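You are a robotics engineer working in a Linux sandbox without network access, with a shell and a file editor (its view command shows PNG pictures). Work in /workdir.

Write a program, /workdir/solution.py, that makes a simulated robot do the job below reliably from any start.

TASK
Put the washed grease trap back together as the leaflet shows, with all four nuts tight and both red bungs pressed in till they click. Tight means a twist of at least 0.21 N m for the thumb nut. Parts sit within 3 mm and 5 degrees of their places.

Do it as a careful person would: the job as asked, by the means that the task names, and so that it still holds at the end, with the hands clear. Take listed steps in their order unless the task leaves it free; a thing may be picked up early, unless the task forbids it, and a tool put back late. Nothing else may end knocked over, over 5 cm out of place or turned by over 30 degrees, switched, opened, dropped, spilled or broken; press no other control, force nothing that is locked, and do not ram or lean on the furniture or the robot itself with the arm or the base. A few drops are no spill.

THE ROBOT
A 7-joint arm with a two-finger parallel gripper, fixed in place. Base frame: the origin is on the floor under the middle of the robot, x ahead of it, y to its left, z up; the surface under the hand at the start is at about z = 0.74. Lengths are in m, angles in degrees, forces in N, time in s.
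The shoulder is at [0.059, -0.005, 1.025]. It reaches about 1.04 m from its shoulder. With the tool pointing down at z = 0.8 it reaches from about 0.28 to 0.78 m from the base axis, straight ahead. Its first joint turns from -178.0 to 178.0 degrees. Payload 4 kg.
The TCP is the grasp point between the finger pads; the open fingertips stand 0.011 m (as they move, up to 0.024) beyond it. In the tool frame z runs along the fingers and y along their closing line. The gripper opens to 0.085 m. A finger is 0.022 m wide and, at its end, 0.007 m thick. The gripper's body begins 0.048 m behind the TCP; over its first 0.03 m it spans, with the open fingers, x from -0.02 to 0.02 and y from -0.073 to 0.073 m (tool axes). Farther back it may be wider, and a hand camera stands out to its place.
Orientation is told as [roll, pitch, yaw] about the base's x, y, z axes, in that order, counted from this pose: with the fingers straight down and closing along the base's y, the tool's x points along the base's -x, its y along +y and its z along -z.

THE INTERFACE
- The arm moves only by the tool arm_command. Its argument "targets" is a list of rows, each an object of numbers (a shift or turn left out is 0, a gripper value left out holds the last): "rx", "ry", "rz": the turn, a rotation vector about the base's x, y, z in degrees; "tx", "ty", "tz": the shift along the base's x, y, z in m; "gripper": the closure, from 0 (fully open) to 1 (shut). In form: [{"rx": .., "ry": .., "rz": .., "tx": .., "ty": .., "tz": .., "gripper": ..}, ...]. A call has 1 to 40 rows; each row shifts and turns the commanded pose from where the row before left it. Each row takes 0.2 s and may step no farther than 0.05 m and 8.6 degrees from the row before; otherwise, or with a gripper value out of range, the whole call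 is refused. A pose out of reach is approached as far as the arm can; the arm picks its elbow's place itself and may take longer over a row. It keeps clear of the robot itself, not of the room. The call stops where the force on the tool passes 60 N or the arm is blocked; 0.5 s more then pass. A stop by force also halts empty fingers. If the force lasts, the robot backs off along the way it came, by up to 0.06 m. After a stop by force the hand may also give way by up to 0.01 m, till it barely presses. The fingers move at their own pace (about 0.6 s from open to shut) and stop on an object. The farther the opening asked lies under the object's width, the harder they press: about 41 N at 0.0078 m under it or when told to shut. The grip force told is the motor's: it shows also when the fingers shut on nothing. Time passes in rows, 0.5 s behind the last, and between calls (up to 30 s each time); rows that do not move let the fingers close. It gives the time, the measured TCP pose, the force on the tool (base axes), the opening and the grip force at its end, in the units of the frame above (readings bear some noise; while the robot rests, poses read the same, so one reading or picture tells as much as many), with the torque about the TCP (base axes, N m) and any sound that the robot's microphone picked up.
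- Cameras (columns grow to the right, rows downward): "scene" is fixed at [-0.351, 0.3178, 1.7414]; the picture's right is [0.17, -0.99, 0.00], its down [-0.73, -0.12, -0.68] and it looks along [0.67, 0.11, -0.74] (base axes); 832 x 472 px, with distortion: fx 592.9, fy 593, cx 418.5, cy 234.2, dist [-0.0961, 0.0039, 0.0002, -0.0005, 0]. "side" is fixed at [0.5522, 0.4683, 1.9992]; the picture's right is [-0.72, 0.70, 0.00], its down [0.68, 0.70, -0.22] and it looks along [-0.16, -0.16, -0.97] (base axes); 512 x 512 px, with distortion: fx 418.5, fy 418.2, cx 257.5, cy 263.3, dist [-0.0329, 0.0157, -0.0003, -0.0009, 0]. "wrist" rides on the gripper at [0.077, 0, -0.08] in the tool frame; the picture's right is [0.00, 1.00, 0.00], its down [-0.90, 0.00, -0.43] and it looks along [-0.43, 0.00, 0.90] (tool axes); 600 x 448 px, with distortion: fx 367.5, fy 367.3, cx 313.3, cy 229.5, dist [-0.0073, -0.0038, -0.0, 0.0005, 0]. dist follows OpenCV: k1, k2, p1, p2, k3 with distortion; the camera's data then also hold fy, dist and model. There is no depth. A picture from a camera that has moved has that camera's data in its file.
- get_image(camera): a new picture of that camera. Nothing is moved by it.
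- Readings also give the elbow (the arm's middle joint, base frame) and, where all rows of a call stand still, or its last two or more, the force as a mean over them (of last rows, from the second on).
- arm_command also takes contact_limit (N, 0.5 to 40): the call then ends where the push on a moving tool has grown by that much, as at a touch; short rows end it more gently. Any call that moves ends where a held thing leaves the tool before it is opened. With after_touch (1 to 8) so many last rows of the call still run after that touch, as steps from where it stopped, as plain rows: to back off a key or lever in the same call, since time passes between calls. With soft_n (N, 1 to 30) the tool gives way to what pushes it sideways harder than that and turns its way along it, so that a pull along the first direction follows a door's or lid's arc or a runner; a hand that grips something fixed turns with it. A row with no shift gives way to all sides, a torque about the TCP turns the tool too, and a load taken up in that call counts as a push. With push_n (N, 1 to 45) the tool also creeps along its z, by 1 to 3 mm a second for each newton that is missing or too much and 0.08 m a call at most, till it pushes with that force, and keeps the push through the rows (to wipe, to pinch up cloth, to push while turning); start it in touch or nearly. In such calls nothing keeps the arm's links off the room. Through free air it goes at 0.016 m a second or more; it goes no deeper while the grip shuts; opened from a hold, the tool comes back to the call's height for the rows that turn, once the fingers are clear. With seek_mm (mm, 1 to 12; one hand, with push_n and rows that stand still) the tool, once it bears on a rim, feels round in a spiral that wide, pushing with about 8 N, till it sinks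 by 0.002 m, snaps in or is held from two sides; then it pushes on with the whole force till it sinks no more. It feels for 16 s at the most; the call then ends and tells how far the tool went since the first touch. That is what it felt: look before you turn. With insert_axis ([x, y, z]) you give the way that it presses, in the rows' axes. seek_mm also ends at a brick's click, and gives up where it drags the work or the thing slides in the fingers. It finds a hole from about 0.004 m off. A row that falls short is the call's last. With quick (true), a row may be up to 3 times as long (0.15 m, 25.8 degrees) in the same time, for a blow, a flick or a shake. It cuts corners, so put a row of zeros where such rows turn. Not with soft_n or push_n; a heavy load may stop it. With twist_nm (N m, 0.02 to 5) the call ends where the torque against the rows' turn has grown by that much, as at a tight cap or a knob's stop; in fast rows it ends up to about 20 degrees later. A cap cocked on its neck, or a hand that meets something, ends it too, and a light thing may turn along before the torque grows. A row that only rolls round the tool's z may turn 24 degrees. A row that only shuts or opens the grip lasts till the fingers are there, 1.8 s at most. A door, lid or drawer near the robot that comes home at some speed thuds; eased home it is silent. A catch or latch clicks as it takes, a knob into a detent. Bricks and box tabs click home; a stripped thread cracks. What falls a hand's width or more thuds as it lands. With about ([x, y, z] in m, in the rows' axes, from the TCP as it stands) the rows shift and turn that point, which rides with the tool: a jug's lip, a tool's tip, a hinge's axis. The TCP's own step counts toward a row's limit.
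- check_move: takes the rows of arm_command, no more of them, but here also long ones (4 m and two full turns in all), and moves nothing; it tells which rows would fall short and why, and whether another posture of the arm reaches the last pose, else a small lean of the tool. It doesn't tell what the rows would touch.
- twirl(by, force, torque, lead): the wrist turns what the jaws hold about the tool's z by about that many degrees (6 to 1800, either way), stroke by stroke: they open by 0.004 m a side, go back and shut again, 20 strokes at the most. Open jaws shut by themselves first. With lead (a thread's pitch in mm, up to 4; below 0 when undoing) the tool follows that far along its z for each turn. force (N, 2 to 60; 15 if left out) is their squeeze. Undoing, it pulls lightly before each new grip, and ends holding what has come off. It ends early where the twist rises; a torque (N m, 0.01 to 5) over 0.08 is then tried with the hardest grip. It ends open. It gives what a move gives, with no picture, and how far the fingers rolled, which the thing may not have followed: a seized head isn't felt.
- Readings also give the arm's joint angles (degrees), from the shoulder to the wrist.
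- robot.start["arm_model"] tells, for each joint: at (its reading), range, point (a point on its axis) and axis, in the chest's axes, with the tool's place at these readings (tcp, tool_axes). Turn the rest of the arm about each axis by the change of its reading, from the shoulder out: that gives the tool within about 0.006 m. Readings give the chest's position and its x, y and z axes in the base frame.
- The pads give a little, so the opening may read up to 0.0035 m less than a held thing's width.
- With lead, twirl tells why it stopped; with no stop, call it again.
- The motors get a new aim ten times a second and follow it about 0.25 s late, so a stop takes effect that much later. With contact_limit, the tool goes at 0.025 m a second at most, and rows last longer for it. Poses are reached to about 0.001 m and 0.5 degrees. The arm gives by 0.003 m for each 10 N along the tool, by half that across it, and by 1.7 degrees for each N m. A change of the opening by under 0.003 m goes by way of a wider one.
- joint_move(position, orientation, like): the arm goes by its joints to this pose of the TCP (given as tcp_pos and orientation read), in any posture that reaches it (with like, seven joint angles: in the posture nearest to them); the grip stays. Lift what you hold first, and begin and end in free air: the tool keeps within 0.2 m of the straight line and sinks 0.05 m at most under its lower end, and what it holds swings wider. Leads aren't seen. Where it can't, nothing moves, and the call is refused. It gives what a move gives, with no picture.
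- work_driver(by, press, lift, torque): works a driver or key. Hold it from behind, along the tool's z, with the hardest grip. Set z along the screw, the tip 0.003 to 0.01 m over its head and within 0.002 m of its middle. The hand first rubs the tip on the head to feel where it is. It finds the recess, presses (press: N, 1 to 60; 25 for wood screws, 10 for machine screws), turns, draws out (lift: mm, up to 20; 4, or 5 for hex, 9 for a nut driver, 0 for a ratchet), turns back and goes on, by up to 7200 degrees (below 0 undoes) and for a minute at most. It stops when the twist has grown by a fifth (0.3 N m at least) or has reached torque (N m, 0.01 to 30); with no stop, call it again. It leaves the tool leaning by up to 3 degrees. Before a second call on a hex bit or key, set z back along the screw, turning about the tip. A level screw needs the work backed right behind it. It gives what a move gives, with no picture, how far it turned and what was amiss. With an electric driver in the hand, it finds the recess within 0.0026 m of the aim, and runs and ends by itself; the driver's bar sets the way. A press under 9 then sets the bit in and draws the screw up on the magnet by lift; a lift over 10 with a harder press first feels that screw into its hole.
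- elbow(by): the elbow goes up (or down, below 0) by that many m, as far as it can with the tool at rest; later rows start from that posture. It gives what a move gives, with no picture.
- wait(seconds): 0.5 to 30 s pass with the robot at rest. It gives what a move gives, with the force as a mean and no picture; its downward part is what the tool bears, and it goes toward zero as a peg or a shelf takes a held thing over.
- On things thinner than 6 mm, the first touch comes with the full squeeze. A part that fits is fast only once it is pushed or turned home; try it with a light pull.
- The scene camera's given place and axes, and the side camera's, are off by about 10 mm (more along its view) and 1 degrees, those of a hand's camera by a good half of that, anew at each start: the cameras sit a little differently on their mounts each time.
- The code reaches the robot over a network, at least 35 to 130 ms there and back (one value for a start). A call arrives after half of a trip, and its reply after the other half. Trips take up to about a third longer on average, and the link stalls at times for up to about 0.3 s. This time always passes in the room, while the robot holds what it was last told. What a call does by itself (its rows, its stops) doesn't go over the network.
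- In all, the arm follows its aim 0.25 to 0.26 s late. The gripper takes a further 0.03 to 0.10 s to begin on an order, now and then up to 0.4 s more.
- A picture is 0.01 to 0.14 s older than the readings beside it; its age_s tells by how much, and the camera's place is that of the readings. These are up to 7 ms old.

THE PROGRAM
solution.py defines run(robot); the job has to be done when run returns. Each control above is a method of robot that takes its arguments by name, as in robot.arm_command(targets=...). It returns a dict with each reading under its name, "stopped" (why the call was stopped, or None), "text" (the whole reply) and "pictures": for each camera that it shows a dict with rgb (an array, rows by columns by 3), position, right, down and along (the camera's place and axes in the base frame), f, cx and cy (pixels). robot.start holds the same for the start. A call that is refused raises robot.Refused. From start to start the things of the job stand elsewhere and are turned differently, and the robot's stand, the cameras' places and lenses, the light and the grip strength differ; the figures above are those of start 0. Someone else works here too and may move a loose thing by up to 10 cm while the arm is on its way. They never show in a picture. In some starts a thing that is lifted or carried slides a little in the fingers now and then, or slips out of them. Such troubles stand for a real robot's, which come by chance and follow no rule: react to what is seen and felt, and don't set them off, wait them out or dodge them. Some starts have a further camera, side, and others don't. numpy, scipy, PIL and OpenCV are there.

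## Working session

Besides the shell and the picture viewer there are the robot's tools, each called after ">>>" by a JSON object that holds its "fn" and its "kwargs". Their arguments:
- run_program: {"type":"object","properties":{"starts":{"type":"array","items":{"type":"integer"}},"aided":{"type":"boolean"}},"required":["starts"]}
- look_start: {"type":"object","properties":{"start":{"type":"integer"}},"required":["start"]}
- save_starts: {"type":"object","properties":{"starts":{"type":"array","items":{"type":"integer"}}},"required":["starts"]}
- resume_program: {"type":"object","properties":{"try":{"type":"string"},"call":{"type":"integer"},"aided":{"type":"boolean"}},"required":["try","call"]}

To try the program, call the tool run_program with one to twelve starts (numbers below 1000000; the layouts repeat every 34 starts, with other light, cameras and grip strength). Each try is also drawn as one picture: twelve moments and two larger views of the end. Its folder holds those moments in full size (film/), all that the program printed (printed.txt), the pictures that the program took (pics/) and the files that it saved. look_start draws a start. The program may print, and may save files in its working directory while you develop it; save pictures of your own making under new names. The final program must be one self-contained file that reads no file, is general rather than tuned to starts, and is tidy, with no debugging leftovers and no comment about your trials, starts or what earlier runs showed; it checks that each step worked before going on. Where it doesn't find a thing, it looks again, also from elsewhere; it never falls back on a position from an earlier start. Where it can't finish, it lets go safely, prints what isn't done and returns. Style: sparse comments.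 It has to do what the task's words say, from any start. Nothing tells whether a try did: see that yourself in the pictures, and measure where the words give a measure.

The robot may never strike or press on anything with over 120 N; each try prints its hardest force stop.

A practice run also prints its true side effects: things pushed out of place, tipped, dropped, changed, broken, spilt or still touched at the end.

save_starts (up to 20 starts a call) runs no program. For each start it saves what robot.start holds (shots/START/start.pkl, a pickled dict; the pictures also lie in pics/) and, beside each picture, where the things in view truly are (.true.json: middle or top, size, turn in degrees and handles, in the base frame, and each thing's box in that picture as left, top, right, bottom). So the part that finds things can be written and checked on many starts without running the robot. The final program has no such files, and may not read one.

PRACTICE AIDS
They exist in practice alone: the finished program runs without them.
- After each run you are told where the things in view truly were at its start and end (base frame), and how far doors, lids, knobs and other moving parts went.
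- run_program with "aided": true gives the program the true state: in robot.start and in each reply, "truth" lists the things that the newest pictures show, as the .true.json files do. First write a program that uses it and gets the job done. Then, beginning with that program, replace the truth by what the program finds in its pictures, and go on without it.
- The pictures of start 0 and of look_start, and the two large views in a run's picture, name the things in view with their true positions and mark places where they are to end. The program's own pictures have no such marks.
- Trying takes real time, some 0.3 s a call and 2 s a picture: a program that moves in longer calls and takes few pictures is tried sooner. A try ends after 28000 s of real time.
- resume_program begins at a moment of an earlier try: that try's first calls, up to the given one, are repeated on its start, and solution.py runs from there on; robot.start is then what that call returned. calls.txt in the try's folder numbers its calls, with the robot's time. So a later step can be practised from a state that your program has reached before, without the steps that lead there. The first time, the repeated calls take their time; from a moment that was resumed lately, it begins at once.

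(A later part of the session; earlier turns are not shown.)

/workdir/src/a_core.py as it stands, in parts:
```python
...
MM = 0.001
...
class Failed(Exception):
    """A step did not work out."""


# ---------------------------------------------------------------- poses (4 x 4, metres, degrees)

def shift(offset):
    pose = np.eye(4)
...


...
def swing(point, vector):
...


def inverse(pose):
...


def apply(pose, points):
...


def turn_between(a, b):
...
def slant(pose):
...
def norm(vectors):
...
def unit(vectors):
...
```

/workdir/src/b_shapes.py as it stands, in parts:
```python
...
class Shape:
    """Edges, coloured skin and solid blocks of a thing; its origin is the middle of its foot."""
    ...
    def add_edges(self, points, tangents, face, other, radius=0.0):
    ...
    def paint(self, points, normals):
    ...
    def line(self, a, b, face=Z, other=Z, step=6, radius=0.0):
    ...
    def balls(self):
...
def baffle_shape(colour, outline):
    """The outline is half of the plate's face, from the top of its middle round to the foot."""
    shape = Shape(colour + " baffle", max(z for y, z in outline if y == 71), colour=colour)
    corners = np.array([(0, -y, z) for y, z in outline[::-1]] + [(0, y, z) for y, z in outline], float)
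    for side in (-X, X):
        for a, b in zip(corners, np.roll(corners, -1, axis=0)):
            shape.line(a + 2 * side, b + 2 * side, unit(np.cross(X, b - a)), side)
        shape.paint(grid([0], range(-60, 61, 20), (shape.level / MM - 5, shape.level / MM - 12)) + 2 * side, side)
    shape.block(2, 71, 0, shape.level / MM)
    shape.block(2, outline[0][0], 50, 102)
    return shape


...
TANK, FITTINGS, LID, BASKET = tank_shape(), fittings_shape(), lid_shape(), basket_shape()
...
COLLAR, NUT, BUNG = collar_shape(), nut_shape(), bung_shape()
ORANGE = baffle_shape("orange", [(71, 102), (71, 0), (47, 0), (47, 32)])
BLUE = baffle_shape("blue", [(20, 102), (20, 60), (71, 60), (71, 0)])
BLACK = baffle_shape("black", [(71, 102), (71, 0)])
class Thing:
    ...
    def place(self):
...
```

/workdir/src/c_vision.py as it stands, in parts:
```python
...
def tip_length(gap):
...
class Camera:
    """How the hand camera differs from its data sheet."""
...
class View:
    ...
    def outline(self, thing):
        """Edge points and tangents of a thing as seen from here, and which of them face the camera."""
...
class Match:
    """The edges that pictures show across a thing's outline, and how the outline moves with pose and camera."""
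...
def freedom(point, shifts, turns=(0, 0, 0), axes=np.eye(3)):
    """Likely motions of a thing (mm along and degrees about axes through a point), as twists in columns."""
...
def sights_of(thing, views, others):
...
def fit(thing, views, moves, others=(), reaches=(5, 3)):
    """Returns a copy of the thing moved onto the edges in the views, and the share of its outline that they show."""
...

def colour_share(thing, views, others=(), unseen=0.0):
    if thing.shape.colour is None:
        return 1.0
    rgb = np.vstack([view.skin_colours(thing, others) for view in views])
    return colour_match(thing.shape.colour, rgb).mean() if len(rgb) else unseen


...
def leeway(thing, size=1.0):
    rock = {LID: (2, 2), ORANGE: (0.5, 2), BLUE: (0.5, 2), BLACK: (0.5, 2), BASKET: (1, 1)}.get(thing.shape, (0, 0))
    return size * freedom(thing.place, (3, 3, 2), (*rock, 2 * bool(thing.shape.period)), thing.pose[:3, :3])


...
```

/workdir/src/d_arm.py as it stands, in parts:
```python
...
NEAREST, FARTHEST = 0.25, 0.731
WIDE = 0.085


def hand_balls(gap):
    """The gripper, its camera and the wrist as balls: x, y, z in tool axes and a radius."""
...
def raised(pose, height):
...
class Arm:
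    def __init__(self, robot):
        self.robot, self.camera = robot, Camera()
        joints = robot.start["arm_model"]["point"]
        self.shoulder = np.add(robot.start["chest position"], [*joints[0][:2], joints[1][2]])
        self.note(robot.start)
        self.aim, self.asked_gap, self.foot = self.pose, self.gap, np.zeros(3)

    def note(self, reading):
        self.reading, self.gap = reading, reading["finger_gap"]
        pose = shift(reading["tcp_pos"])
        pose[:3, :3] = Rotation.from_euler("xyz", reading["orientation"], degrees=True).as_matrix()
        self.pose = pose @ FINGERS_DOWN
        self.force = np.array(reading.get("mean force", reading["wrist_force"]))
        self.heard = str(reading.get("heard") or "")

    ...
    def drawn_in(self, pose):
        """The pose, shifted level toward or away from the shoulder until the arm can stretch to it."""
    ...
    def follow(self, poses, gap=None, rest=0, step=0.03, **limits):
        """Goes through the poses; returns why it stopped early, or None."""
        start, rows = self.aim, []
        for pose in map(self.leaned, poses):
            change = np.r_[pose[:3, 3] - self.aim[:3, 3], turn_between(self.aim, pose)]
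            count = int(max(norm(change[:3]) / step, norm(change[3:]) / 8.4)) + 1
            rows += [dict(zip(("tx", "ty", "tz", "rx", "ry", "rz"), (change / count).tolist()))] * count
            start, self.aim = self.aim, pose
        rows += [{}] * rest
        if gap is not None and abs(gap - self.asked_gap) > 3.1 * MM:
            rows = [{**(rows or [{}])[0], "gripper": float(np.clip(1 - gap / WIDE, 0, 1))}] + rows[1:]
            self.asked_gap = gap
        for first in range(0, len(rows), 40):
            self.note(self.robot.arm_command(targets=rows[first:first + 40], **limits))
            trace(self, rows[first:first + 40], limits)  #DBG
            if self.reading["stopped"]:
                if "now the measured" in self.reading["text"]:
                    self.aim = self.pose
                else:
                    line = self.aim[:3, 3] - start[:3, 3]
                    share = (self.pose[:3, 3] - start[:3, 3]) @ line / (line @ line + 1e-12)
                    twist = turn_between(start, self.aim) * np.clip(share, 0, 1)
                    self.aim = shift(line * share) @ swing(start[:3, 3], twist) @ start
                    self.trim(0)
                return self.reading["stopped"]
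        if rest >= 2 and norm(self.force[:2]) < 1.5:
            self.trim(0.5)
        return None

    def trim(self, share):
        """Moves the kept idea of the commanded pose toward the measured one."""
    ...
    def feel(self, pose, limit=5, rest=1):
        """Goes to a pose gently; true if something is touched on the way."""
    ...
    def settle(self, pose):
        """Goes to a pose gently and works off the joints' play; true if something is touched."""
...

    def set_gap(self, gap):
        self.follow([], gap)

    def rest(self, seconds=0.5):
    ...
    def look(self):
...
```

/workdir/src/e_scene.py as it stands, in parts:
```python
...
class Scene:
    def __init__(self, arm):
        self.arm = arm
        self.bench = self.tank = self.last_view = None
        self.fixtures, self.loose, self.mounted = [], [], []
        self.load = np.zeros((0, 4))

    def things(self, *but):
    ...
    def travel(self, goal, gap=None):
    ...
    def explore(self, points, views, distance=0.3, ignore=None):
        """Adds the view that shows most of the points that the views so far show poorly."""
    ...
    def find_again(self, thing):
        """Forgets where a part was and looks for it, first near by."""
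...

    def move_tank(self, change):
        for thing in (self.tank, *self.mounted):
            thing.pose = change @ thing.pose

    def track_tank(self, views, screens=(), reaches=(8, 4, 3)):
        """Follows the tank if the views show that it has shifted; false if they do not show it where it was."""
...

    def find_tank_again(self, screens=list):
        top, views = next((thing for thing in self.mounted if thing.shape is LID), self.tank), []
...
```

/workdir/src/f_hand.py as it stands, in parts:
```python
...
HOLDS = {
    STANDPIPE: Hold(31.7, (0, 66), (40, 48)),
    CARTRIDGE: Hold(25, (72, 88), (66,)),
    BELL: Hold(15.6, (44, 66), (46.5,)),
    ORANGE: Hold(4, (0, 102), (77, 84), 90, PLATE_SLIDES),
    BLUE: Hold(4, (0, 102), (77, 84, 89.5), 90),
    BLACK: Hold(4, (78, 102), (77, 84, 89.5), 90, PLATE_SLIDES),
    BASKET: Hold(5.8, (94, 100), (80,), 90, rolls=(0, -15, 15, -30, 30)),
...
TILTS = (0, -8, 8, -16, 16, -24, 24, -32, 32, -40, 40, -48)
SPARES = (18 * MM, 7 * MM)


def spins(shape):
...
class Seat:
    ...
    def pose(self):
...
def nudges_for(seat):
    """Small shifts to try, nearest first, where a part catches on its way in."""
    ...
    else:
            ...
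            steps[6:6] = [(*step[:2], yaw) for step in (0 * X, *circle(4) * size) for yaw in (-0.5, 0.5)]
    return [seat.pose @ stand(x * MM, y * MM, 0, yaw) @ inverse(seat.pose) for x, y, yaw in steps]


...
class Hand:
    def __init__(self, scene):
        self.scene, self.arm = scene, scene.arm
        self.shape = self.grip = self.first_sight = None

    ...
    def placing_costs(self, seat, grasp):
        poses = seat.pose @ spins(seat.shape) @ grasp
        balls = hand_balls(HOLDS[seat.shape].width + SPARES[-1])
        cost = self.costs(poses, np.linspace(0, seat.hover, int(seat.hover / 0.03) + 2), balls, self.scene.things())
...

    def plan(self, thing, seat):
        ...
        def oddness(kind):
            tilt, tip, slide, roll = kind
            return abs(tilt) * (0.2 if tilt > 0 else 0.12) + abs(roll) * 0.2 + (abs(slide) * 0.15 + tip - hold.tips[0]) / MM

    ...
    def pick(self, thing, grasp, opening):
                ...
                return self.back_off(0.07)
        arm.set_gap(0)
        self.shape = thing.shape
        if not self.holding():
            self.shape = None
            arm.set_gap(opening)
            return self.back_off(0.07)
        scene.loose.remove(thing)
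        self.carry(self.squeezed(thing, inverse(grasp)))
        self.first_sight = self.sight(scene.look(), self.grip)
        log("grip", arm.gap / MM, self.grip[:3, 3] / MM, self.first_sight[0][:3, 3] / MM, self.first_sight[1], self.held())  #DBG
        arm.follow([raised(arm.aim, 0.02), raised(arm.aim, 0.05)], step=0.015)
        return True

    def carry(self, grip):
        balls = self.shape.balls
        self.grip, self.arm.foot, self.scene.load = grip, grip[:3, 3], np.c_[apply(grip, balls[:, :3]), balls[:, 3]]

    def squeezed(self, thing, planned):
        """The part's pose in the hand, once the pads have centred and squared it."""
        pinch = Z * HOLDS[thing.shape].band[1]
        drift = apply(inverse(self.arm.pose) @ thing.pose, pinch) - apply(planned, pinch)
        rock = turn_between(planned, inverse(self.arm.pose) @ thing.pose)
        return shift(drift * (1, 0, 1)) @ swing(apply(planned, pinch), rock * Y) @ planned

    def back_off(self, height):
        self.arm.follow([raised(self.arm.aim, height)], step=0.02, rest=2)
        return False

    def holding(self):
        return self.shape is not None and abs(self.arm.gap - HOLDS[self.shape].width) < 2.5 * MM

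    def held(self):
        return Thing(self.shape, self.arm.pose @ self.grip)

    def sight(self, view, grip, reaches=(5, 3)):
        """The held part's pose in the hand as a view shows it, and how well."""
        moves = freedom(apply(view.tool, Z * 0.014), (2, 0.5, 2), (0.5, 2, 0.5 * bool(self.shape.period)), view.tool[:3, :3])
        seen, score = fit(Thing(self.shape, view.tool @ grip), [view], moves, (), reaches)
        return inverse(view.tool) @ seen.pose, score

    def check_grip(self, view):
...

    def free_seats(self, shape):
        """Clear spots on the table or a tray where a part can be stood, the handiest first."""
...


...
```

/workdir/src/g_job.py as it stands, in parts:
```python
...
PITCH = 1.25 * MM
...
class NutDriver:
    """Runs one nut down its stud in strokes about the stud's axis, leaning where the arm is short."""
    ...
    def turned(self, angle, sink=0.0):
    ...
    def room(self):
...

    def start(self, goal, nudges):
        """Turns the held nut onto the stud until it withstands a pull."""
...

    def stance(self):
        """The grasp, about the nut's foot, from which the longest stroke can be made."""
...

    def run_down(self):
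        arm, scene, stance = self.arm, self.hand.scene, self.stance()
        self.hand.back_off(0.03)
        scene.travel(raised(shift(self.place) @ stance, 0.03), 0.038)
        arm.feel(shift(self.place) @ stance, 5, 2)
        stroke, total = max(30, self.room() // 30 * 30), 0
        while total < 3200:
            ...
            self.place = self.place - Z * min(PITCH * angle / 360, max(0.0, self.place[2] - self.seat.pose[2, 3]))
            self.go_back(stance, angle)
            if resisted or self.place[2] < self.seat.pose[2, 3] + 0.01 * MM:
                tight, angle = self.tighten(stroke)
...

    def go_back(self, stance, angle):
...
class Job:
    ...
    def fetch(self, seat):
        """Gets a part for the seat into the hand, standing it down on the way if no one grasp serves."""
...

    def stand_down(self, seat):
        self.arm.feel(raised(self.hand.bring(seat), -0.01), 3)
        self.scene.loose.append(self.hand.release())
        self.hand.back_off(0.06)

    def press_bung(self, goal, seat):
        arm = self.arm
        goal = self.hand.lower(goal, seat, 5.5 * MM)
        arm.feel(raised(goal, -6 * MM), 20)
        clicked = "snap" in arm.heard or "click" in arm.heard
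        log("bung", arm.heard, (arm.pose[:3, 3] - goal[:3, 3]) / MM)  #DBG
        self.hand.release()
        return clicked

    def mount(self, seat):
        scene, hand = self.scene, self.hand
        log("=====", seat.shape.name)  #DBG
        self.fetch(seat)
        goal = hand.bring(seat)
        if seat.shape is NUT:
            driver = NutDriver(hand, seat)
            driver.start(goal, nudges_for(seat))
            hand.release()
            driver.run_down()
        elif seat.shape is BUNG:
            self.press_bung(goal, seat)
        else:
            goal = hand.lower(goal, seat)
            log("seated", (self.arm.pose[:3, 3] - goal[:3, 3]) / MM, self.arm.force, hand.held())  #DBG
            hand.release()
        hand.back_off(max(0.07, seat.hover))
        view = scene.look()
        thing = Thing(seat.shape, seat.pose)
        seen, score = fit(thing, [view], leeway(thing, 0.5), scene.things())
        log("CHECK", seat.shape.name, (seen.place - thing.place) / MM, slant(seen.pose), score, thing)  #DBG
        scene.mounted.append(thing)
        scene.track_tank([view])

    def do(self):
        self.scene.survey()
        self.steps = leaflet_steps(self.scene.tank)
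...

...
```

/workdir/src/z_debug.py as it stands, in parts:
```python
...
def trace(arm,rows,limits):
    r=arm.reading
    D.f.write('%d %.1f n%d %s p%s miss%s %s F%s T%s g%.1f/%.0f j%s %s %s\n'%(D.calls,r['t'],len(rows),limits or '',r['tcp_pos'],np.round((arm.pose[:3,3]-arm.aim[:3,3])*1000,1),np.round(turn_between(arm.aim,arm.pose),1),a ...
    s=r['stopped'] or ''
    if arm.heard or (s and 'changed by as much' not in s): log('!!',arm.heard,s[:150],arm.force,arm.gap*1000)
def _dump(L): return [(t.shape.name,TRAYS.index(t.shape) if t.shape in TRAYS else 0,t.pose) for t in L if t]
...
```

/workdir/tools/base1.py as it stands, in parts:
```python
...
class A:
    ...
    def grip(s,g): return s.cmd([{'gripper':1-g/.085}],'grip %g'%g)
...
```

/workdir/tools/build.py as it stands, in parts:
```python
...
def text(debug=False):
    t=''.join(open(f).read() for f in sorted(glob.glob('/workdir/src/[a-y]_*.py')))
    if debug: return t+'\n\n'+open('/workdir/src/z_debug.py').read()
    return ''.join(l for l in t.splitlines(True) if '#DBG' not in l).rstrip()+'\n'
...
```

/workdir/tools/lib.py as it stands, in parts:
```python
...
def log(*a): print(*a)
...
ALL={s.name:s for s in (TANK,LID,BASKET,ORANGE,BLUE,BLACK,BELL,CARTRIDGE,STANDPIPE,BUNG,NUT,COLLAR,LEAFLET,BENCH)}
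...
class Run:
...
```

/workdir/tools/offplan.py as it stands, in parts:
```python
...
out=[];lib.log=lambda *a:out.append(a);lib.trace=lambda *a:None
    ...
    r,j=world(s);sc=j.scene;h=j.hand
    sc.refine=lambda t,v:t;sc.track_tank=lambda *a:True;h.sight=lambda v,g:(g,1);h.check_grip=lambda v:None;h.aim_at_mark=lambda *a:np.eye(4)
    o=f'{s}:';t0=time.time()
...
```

View /workdir/v/a.png

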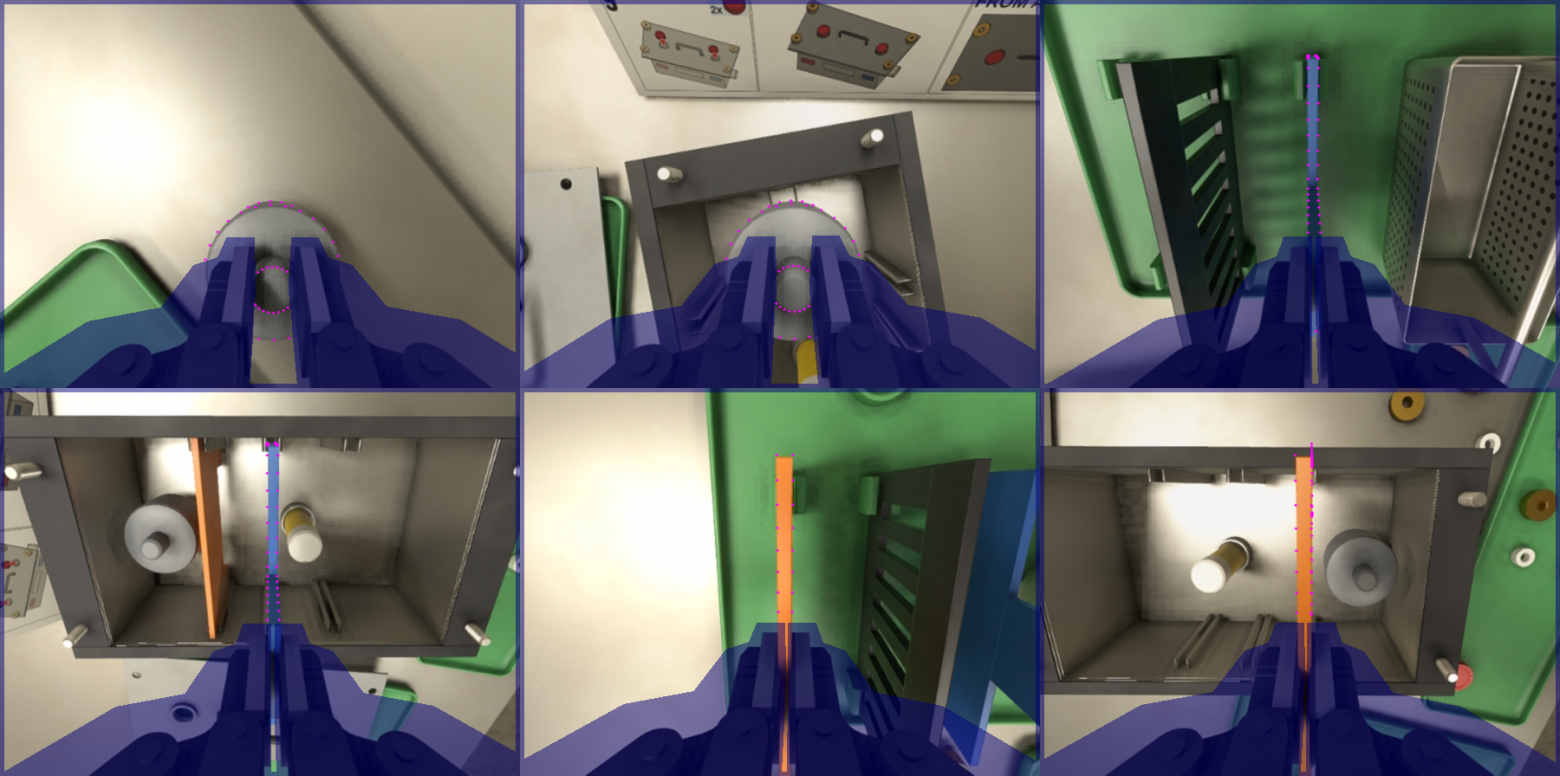

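```bash
cd /workdir && python3 - <<'E'
import sys;sys.path.insert(0,'tools')
from tab import things
print({(t['name'].split()[-1],t['tilt']) for s in range(34) for t in things(s) if t['tilt']})
p='/workdir/src/b_shapes.py';s=open(p).read()
s=s.replace('''    for side in (-X, X):
        for a, b in zip(corners, np.roll(corners, -1, axis=0)):
            shape.line(a + 2 * side, b + 2 * side, unit(np.cross(X, b - a)), side)
        shape.paint(''','''    faces = unit(np.cross(X, np.roll(corners, -1, axis=0) - corners))
    for index, corner in enumerate(corners):
        shape.line(corner - X, corner + X, faces[index - 1], faces[index], 0.4)
    for side in (-X, X):
        for a, b, face in zip(corners, np.roll(corners, -1, axis=0), faces):
            shape.line(a + 2 * side, b + 2 * side, face, side)
        shape.paint(''')
open(p,'w').write(s)

p='/workdir/src/c_vision.py';s=open(p).read()
s=s.replace('''def colour_share(''','''def traced(thing, view):
    """A shape made of those edges of the thing that the view shows, just where it shows them."""
    shape = Shape("trace")
    for sight in sights_of(thing, [view], ()):
        points, tangents, _ = (column[sight[2]] for column in view.outline(thing))
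        match = Match([sight], 3)
        likeness, pull = match.likeness(np.zeros(len(points)), 1.5), match.by_pose[:, :3]
        offsets = np.take_along_axis(match.offsets, likeness.argmax(1)[:, None], 1)
        points = apply(inverse(thing.pose), points + pull * offsets / norm(pull)[:, None] ** 2)
        clear = likeness.max(1) > 0.4
        shape.add_edges(points[clear] / MM, tangents[clear] @ thing.pose[:3, :3], 0 * Z, 0 * Z)
    return shape


def colour_share(''')
s=s.replace("rock = {LID: (2, 2), ORANGE: (0.5, 2), BLUE: (0.5, 2), BLACK: (0.5, 2), BASKET: (1, 1)}.get(thing.shape, (0, 0))","rock = {LID: (2, 2), ORANGE: (0, 2), BLUE: (0, 2), BLACK: (0, 2)}.get(thing.shape, (0, 0))")
open(p,'w').write(s)

p='/workdir/src/d_arm.py';s=open(p).read()
s=s.replace('''        self.heard = str(reading.get("heard") or "")''','''        self.heard += "".join(line for line in reading.get("text", "").splitlines() if line.startswith("heard"))''')
s=s.replace("self.robot, self.camera = robot, Camera()",'self.robot, self.camera, self.heard = robot, Camera(), ""')
s=s.replace('''    def set_gap(self''','''    def relax(self):
        """Gives way to a sideways push until it is gone."""
        for _ in range(5):
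            self.rest()
            if norm(self.force[:2]) < 1.5:
                break
            self.follow([shift(self.force * (1, 1, 0) / SIDE_STIFFNESS) @ self.aim])

    def set_gap(self''')
s=s.replace("WIDE = 0.085","WIDE = 0.085\nSIDE_STIFFNESS = 3000")
open(p,'w').write(s)

p='/workdir/src/a_core.py';s=open(p).read()
s=s.replace('''    """A step did not work out."""
''','''    """A step did not work out."""


class Slipped(Failed):
    """The held part has left the fingers."""
''')
open(p,'w').write(s)

p='/workdir/src/d_arm.py';s=open(p).read()
s=s.replace('''                    self.trim(0)
                return self.reading["stopped"]
''','''                    self.trim(0)
            if self.gap < self.least_gap:
                raise Slipped("it slipped out of the fingers")
            if self.reading["stopped"]:
                return self.reading["stopped"]
''')
s=s.replace("self.aim, self.asked_gap, self.foot = self.pose, self.gap, np.zeros(3)","self.aim, self.asked_gap = self.pose, self.gap\n        self.unload()\n\n    def unload(self):\n        self.load, self.foot, self.least_gap = np.zeros((0, 4)), np.zeros(3), -1.0")
open(p,'w').write(s)

p='/workdir/src/e_scene.py';s=open(p).read()
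s=s.replace("        self.load = np.zeros((0, 4))\n","").replace("self.load","self.arm.load")
s=s.replace('''            if len(self.arm.load) and self.arm.gap < 1.5 * MM:
                break
''','')
s=s.replace("def find_tank_again(self, screens=list):","def find_tank_again(self):")
s=s.replace('''    def move_tank(self''','''    def confirm(self, thing, views, needed=1):
        """Whether a part sits at its pose, as judged from at least so many views."""
        for _ in range(4):
            seen, score = fit(thing, views, leeway(thing, 0.4), self.things())
            score *= 0.4 + 0.6 * colour_share(seen, views, self.things(), 0.8)
            log("CHECK", thing.shape.name, (seen.place - thing.place) / MM, slant(seen.pose), score, seen)  #DBG
            if len(views) >= needed and score > 0.4 and norm(seen.place - thing.place) < 2.8 * MM and slant(seen.pose) < 4:
                return True
            self.explore(apply(thing.pose, thing.shape.edges[::4, :3]), views, 0.2 + thing.shape.extent)
        return False

    def move_tank(self''')
open(p,'w').write(s)

p='/workdir/src/f_hand.py';s=open(p).read()
s=s.replace("(77, 84), 90, PLATE","(74, 82), 90, PLATE").replace("(77, 84, 89.5), 90)","(82, 88), 90)").replace("(77, 84, 89.5), 90, PLATE","(82, 88), 90, PLATE")
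s=s.replace("SPARES = (18 * MM, 7 * MM)","SPARES = (18 * MM, 7 * MM)\nLET_GO = 5 * MM")
s=s.replace("balls = hand_balls(HOLDS[seat.shape].width + SPARES[-1])","balls = hand_balls(HOLDS[seat.shape].width + 2 * LET_GO * (seat.shape is NUT))")
s=s.replace("abs(slide) * 0.15","abs(slide) * 0.6")
a=s.index("        arm.set_gap(0)\n        self.shape = thing.shape");b=s.index("    def free_seats")
s=s[:a]+'''        arm.set_gap(0)
        if abs(arm.gap - HOLDS[thing.shape].width) > 2.5 * MM:
            arm.set_gap(opening)
            return self.back_off(0.07)
        scene.loose.remove(thing)
        self.shape = thing.shape
        self.carry(self.squeezed(thing, inverse(grasp)))
        self.trace = traced(self.held(), scene.look())
        log("grip", arm.gap / MM, self.grip[:3, 3] / MM, len(self.trace.edges), self.held())  #DBG
        arm.follow([raised(arm.aim, 0.02), raised(arm.aim, 0.05)], step=0.015)
        return True

    def carry(self, grip):
        arm, balls, self.grip = self.arm, self.shape.balls, grip
        arm.load, arm.foot = np.c_[apply(grip, balls[:, :3]), balls[:, 3]], grip[:3, 3]
        arm.least_gap = HOLDS[self.shape].width / 2

    def squeezed(self, thing, planned):
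        """The part's pose in the hand, once the pads have centred and squared it."""
        pinch = Z * HOLDS[thing.shape].band[1]
        drift = apply(inverse(self.arm.pose) @ thing.pose, pinch) - apply(planned, pinch)
        rock = turn_between(planned, inverse(self.arm.pose) @ thing.pose)
        return shift(drift * (1, 0, 1)) @ swing(apply(planned, pinch), rock * Y) @ planned

    def back_off(self, height):
        self.arm.follow([raised(self.arm.aim, height)], step=0.02, rest=2)
        return False

    def held(self):
        return Thing(self.shape, self.arm.pose @ self.grip)

    def tool_for(self, target, height=0.0):
        return raised(target, height) @ inverse(self.grip)

    def height_over(self, target):
        return self.held().place[2] - target[2, 3]

    def check_grip(self):
        """Follows the part if it has slid between the pads; returns the view."""
        view = self.scene.look()
        pinch, across = apply(view.tool, Z * 0.014), view.tool[:3, 1]
        moves = freedom(pinch, (0.4, 0.3, 2), (0.3, 1, 0.3), np.c_[unit(np.cross(across, Z)), across, Z])

        def tried(drop, rock, size=1.0):
            start = raised(swing(pinch, across * rock) @ self.held().pose, -drop * MM)
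            return fit(Thing(self.trace, start), [view], moves * size, (), (5, 3))

        best, score = _, still = tried(0, 0, np.array([0.3, 1, 0.06, 1, 0.1, 1]))
        for drop, rock in itertools.product((0, 2, -2, 4, 6, 8, 11, 14), (0, -4, 4, -9, 9)):
            seen, worth = tried(drop, rock)
            if worth > max(score + 0.02, still + 0.15):
                best, score = seen, worth
        log("in hand", (best.place - self.held().place) / MM, slant(best.pose), still, score, self.held())  #DBG
        if score > still:
            self.carry(inverse(view.tool) @ best.pose)
            log("SLID", self.held())  #DBG
        return view

    def bring(self, seat):
        """Carries the held part over its seat; returns the pose that it is to end in."""
        scene = self.scene
        for _ in range(3):
            poses, cost = self.placing_costs(seat, inverse(self.grip))
            if not np.isfinite(cost.min()):
                raise Failed("it cannot be put in place the way it is held")
            cost += [norm(turn_between(self.arm.aim, pose)) / 200 for pose in poses]
            over = raised(poses[cost.argmin()], seat.hover)
            if seat.mark:
                over = self.arm.drawn_in(shift(Z * 0.012 - unit(over[:3, 0] * (1, 1, 0)) * 0.035) @ over)
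            scene.travel(over)
            view = self.check_grip()
            if seat.base is not scene.tank or self.shape is LID or scene.track_tank([view], [self.held()]):
                break
            log("TANK LOST")  #DBG
            scene.find_tank_again()
        if seat.mark:
            self.aim_at_mark(seat, view)
        return seat.pose @ spins(seat.shape)[cost.argmin()]

    def aim_at_mark(self, seat, view):
        mark = Thing(seat.mark, seat.pose @ shift(-Z * (seat.mark.height if seat.mark is COLLAR else seat.local[2, 3])))
        seen, score = fit(mark, [view], freedom(mark.place, (0.8, 0.8, 0)), [self.held()], (7, 4, 3))
        log("mark", (seen.place - mark.place) / MM, score)  #DBG
        if score > 0.4:
            seat.local = inverse(seat.base.pose) @ shift(seen.place - mark.place) @ seat.pose

    def lower(self, target, seat, near=2.5 * MM):
        """Lets the part down until it bears, feeling about where it catches; returns the target as it was found."""
        arm = self.arm
        for gate, floor in zip(seat.gates, [*(seat.gates[1:] + 7 * MM), -3 * MM]):
            if self.height_over(target) > gate + 3 * MM:
                arm.settle(self.tool_for(target, gate + 3 * MM))
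            for limit in (4, 8, 8, 9):
                if not arm.feel(self.tool_for(target, floor), limit):
                    break
                if self.height_over(target) > near:
                    self.check_grip()
                if self.height_over(target) <= near:
                    return target
                log("caught at", self.height_over(target) / MM, arm.force, self.held())  #DBG
                if self.height_over(target) > gate - 8 * MM and not seat.mark:
                    target = self.peck(target, nudges_for(seat))
                elif self.height_over(target) > gate - 5 * MM and limit > 4:
                    target = self.seek(target)
        return target

    def seek(self, target):
        arm = self.arm
        arm.follow([], rest=3, push_n=8, seek_mm=4, insert_axis=[0, 0, -1])
        arm.aim = raised(arm.pose, -2 * MM * (not arm.reading["stopped"]))
        arm.follow([raised(arm.aim, 2 * MM)])
        arm.relax()
        log("seek", (self.held().place - target[:3, 3]) / MM, arm.force, self.held())  #DBG
        arm.aim = arm.pose
        return shift((self.held().place - target[:3, 3]) * (1, 1, 0)) @ target

    def peck(self, target, nudges):
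        arm, height = self.arm, self.height_over(target)
        for nudge in nudges:
            trial = nudge @ target
            arm.follow([raised(arm.aim, 3 * MM), self.tool_for(trial, height + 3 * MM)], rest=2)
            arm.settle(self.tool_for(trial, height + 2 * MM))
            arm.feel(self.tool_for(trial, height - 4 * MM), 5)
            if self.height_over(target) < height - 2.5 * MM:
                log("pecked in", (trial[:3, 3] - target[:3, 3]) / MM, turn_between(target, trial))  #DBG
                return trial
        raise Failed("it does not go in")

    def release(self):
        thing, self.shape = self.held(), None
        self.arm.unload()
        self.arm.set_gap(HOLDS[thing.shape].width + LET_GO)
        return thing

'''+s[b:]
s=s.replace("self.shape = self.grip = self.first_sight = None","self.shape = self.grip = self.trace = None")
s=s.replace("inverse(seat.pose) for x, y, yaw in steps]","inverse(seat.pose) for x, y, yaw in [0 * X, *steps]]")
open(p,'w').write(s)

p='/workdir/src/g_job.py';s=open(p).read()
a=s.index("    def start(self");b=s.index("    def stance")
s=s[:a]+'''    def start(self, target):
        """Turns the held nut onto the stud until it withstands a light pull."""
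        arm, hand = self.arm, self.hand
        for nudge in nudges_for(self.seat)[:7]:
            trial = nudge @ target
            if self.place is not None:
                hand.back_off(0.012)
                hand.check_grip()
                hand.scene.travel(hand.tool_for(trial, 0.02))
            arm.settle(hand.tool_for(trial, 10 * MM))
            if not arm.feel(hand.tool_for(trial, 2 * MM), 3):
                raise Failed("it missed the stud")
            self.place = hand.held().place
            angle = min(self.room(), 150)
            log("nut touch", (self.place - trial[:3, 3]) / MM, angle, hand.held())  #DBG
            arm.follow([raised(arm.aim, -1.7 * MM)], rest=1)
            arm.follow(self.turned(angle, PITCH * angle / 360), rest=1, twist_nm=0.25)
            self.place, height = hand.held().place, arm.pose[2, 3]
            arm.follow([raised(arm.aim, height + 2.5 * MM - arm.aim[2, 3])], rest=2)
            log("pull", arm.force, (arm.pose[2, 3] - height) / MM, hand.held())  #DBG
            if arm.pose[2, 3] < height + MM:
                arm.follow([raised(arm.aim, -2.5 * MM)])
                return
        raise Failed("it does not take the thread")

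    def centre(self):
        nut, scene = Thing(NUT, shift(self.place)), self.hand.scene
        seen, score = fit(nut, [scene.look()], freedom(self.place, (2, 2, 0)), (), (8, 4, 3))
        log("centre", (seen.place - self.place) / MM, score, seen)  #DBG
        if score > 0.45:
            self.place = seen.place

'''+s[b:]
s=s.replace('''        self.hand.back_off(0.03)
        scene.travel(raised(shift(self.place) @ stance, 0.03), 0.038)
        arm.feel(shift(self.place) @ stance, 5, 2)
''','''        self.hand.back_off(0.025)
        scene.travel(raised(shift(self.place) @ stance, 0.025), 0.038)
        self.centre()
        arm.settle(shift(self.place) @ stance)
''')
s=s.replace('''            self.go_back(stance, angle)
            if resisted''','''            astray = norm(arm.force[:2]) > 4
            self.go_back(stance, angle)
            if astray:
                self.centre()
                arm.settle(shift(self.place) @ stance)
            if resisted''')
s=s.replace("if resisted or self.place[2] < self.seat.pose[2, 3] + 0.01 * MM:","if resisted or total > 2000:")
a=s.index("    def stand_down");b=s.index("    def do(self")
s=s[:a]+'''    def stand_down(self, seat):
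        self.arm.feel(self.hand.tool_for(self.hand.bring(seat), -0.01), 3)
        self.scene.loose.append(self.hand.release())
        self.hand.back_off(0.06)

    def clicked(self):
        return "snap" in self.arm.heard or "click" in self.arm.heard

    def press_bung(self, target, seat):
        """Pushes the held bung home; if the pads give before it clicks, the shut fingers press on its head."""
        arm, hand = self.arm, self.hand
        target = hand.lower(target, seat, 6 * MM)
        arm.feel(hand.tool_for(target, -6 * MM), 20)
        log("bung", arm.heard, hand.height_over(target) / MM)  #DBG
        hand.release()
        for force in (25, 40):
            if not self.clicked():
                hand.back_off(0.03)
                arm.set_gap(0)
                tips = apply(arm.aim, [(x, 0, tip_length(0)) for x in (-0.01, 0.01)])
                tip = tips.mean(0) if np.ptp(tips[:, 2]) < MM else tips[tips[:, 2].argmin()]
                goal = shift(apply(target, Z * BUNG.height) - tip) @ arm.aim
                arm.settle(raised(goal, 0.01))
                arm.feel(raised(goal, -0.016), force)
                log("pressed", arm.heard, (arm.pose[:3, 3] - goal[:3, 3]) / MM)  #DBG
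        return self.clicked()

    def fit_part(self, seat):
        """Seats the held part and lets it go; true if it was felt to be home."""
        hand = self.hand
        target = hand.bring(seat)
        self.arm.heard = ""
        if seat.shape is BUNG:
            return self.press_bung(target, seat)
        if seat.shape is NUT:
            driver = NutDriver(hand, seat)
            driver.start(target)
            hand.release()
            driver.run_down()
            return True
        height = hand.height_over(hand.lower(target, seat))
        log("seated", height / MM, self.arm.force, hand.held())  #DBG
        hand.release()
        return abs(height) < 2.5 * MM

    def mount(self, seat):
        scene, hand = self.scene, self.hand
        log("=====", seat.shape.name)  #DBG
        for _ in range(5):
            try:
                self.fetch(seat)
                felt = self.fit_part(seat)
            except Slipped:
                log("SLIPPED", hand.held().place, hand.held())  #DBG
                thing = hand.release()
                hand.back_off(0.03)
                scene.find_again(thing)
                continue
            hand.back_off(max(0.07, seat.hover))
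            views = [scene.look()]
            thing = Thing(seat.shape, seat.pose)
            if seat.shape is not LID:
                scene.track_tank(views, [thing])
            thing.pose = seat.pose
            if not scene.confirm(thing, views, 1 if felt else 2):
                log("NOT CONFIRMED")  #DBG
            scene.mounted.append(thing)
            return

'''+s[b:]
open(p,'w').write(s)
p='/workdir/src/z_debug.py';s=open(p).read()
s=s.replace("    r=arm.reading\n","    r=arm.reading;heard=''.join(l for l in r['text'].splitlines() if 'heard' in l)\n").replace("arm.heard","heard").replace("'changed by as much' not in s)","'changed by as much' not in s and 'torque grew' not in s)")
open(p,'w').write(s)
E
sed -i 's/h.sight=lambda v,g:(g,1);h.check_grip=lambda v:None/lib.traced=lambda *a:lib.NUT;h.check_grip=lambda:None/' tools/offplan.py; tools/op.sh 1 5 8 13 18 22; python3 tools/offplan.py 0 | cut -c1-100
cat > /tmp/t10.py <<'E'
import sys;sys.path.insert(0,'/workdir/tools')
import lib
from lib import *
class O: pass
np.set_printoptions(precision=1)
for n in sys.argv[1:]:
    r=Run(n);h=Hand.__new__(Hand);h.arm=O();h.scene=O();lib.log=lambda *a:a[0]=='in hand' and print(i,h.shape.name[:3],'%.2f'%a[3],*((a[1],'%.1f %.2f'%(a[2],a[4])) if a[4]>a[3] else ()),end='; ')
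    for i in range(1,len(r.M)):
        if r.M[i]['held']:
            v=r.view(i);h.arm.pose=v.tool
            if not r.M[i-1]['held']: h.shape=ALL[r.M[i]['held'][0]];h.grip=r.M[i]['held'][1];h.trace=traced(h.held(),v)
            else: h.scene.look=lambda:v;h.check_grip()
    print()
E
time python3 /tmp/t10.py 016_start1 016_start13 016_start22
```

```text
{('baffle', 1), ('lid', 1), ('lid', 2), ('lid', 3)}
1: ora10 lid0 col11(8) col11(8) col15 col16(8,-6) nut10 nut23(32) t17 [729 108  18 159]
5: ora22(-24) lid3(-16) col15(8) col14(-6) col37(-24,-6) nut12(-8) nut26(-32) none t24 [731 101  23 156]
8: ora15(-24) lid2(-8) col15(-8) col13 col16(-8) nut16(-8) t15 [731 103  16 164]
13: ora28(-48) lid1(-8) col13(-24) col19(32) nut25(-32) nut15 nut28(-40) bun10(-16) t16 [731 101  12 172]
18: ora41(-40,-20) lid3(-24) col14(-24) col15(24) nut19(-40) nut23(-32) t9 [731 102  23 162]
22: ora11(-8) blu10(-16) bla55(-24,-20) col14(-24) col14(-32) col10 col10 nut21(-40) nut28(-40) nut11 t10 [731 100  18 154]
0: sta2 car0 bel2 ora10(-8) blu8(-16) bla8(-16) bas1 lid2(-8) col12 col12 col15(8) col18(6) nut7 nut
15 sta 0.70; 21 car 0.81; 27 bel 0.63; 33 ora 0.76; 39 blu 0.75; 45 bla 0.73; 51 bas 0.76; 57 lid 0.82; 63 col 0.64; 69 col 0.74; 75 col 0.72; 81 col 0.65; 87 nut 0.82; 93 nut 0.66; 99 nut 0.66; 105 nut 0.68; 111 bun 0.64; 117 bun 0.44; 
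15 sta 0.38 [-0.3  0.2 -4.7] 0.2 0.84; 21 car 0.76; 27 bel 0.50; 33 ora 0.61; 39 blu 0.75; 45 bla 0.70; 51 bas 0.85; 57 lid 0.86; 63 col 0.60 [0.  0.1 0.7] 0.1 0.75; 69 col 0.74; 75 col 0.70; 81 col 0.73; 87 nut 0.76; 93 nut 0.79; 
15 sta 0.58; 21 car 0.75; 27 bel 0.60; 33 ora 0.68; 
real	0m4.215s
user	0m4.478s
sys	0m0.159s
```

```bash
cd /workdir && wc -l src/*.py && ls tools && ls runs 2>/dev/null | tail; ls
```

```text
   84 src/a_core.py
  308 src/b_shapes.py
  342 src/c_vision.py
  195 src/d_arm.py
  305 src/e_scene.py
  294 src/f_hand.py
  251 src/g_job.py
   58 src/z_debug.py
 1837 total
base0.py
base1.py
build.py
lib.py
meas.py
mont.py
offplan.py
offsurvey.py
op.sh
plan.py
pr.sh
reach.py
slides.py
tab.py
world.py
011_start4
011_start5
011_start8
012_start1
013_start1
014_start1
015_start1
016_start1
016_start13
016_start22
pics
runs
shots
solution.py
src
start0
tools
v
```

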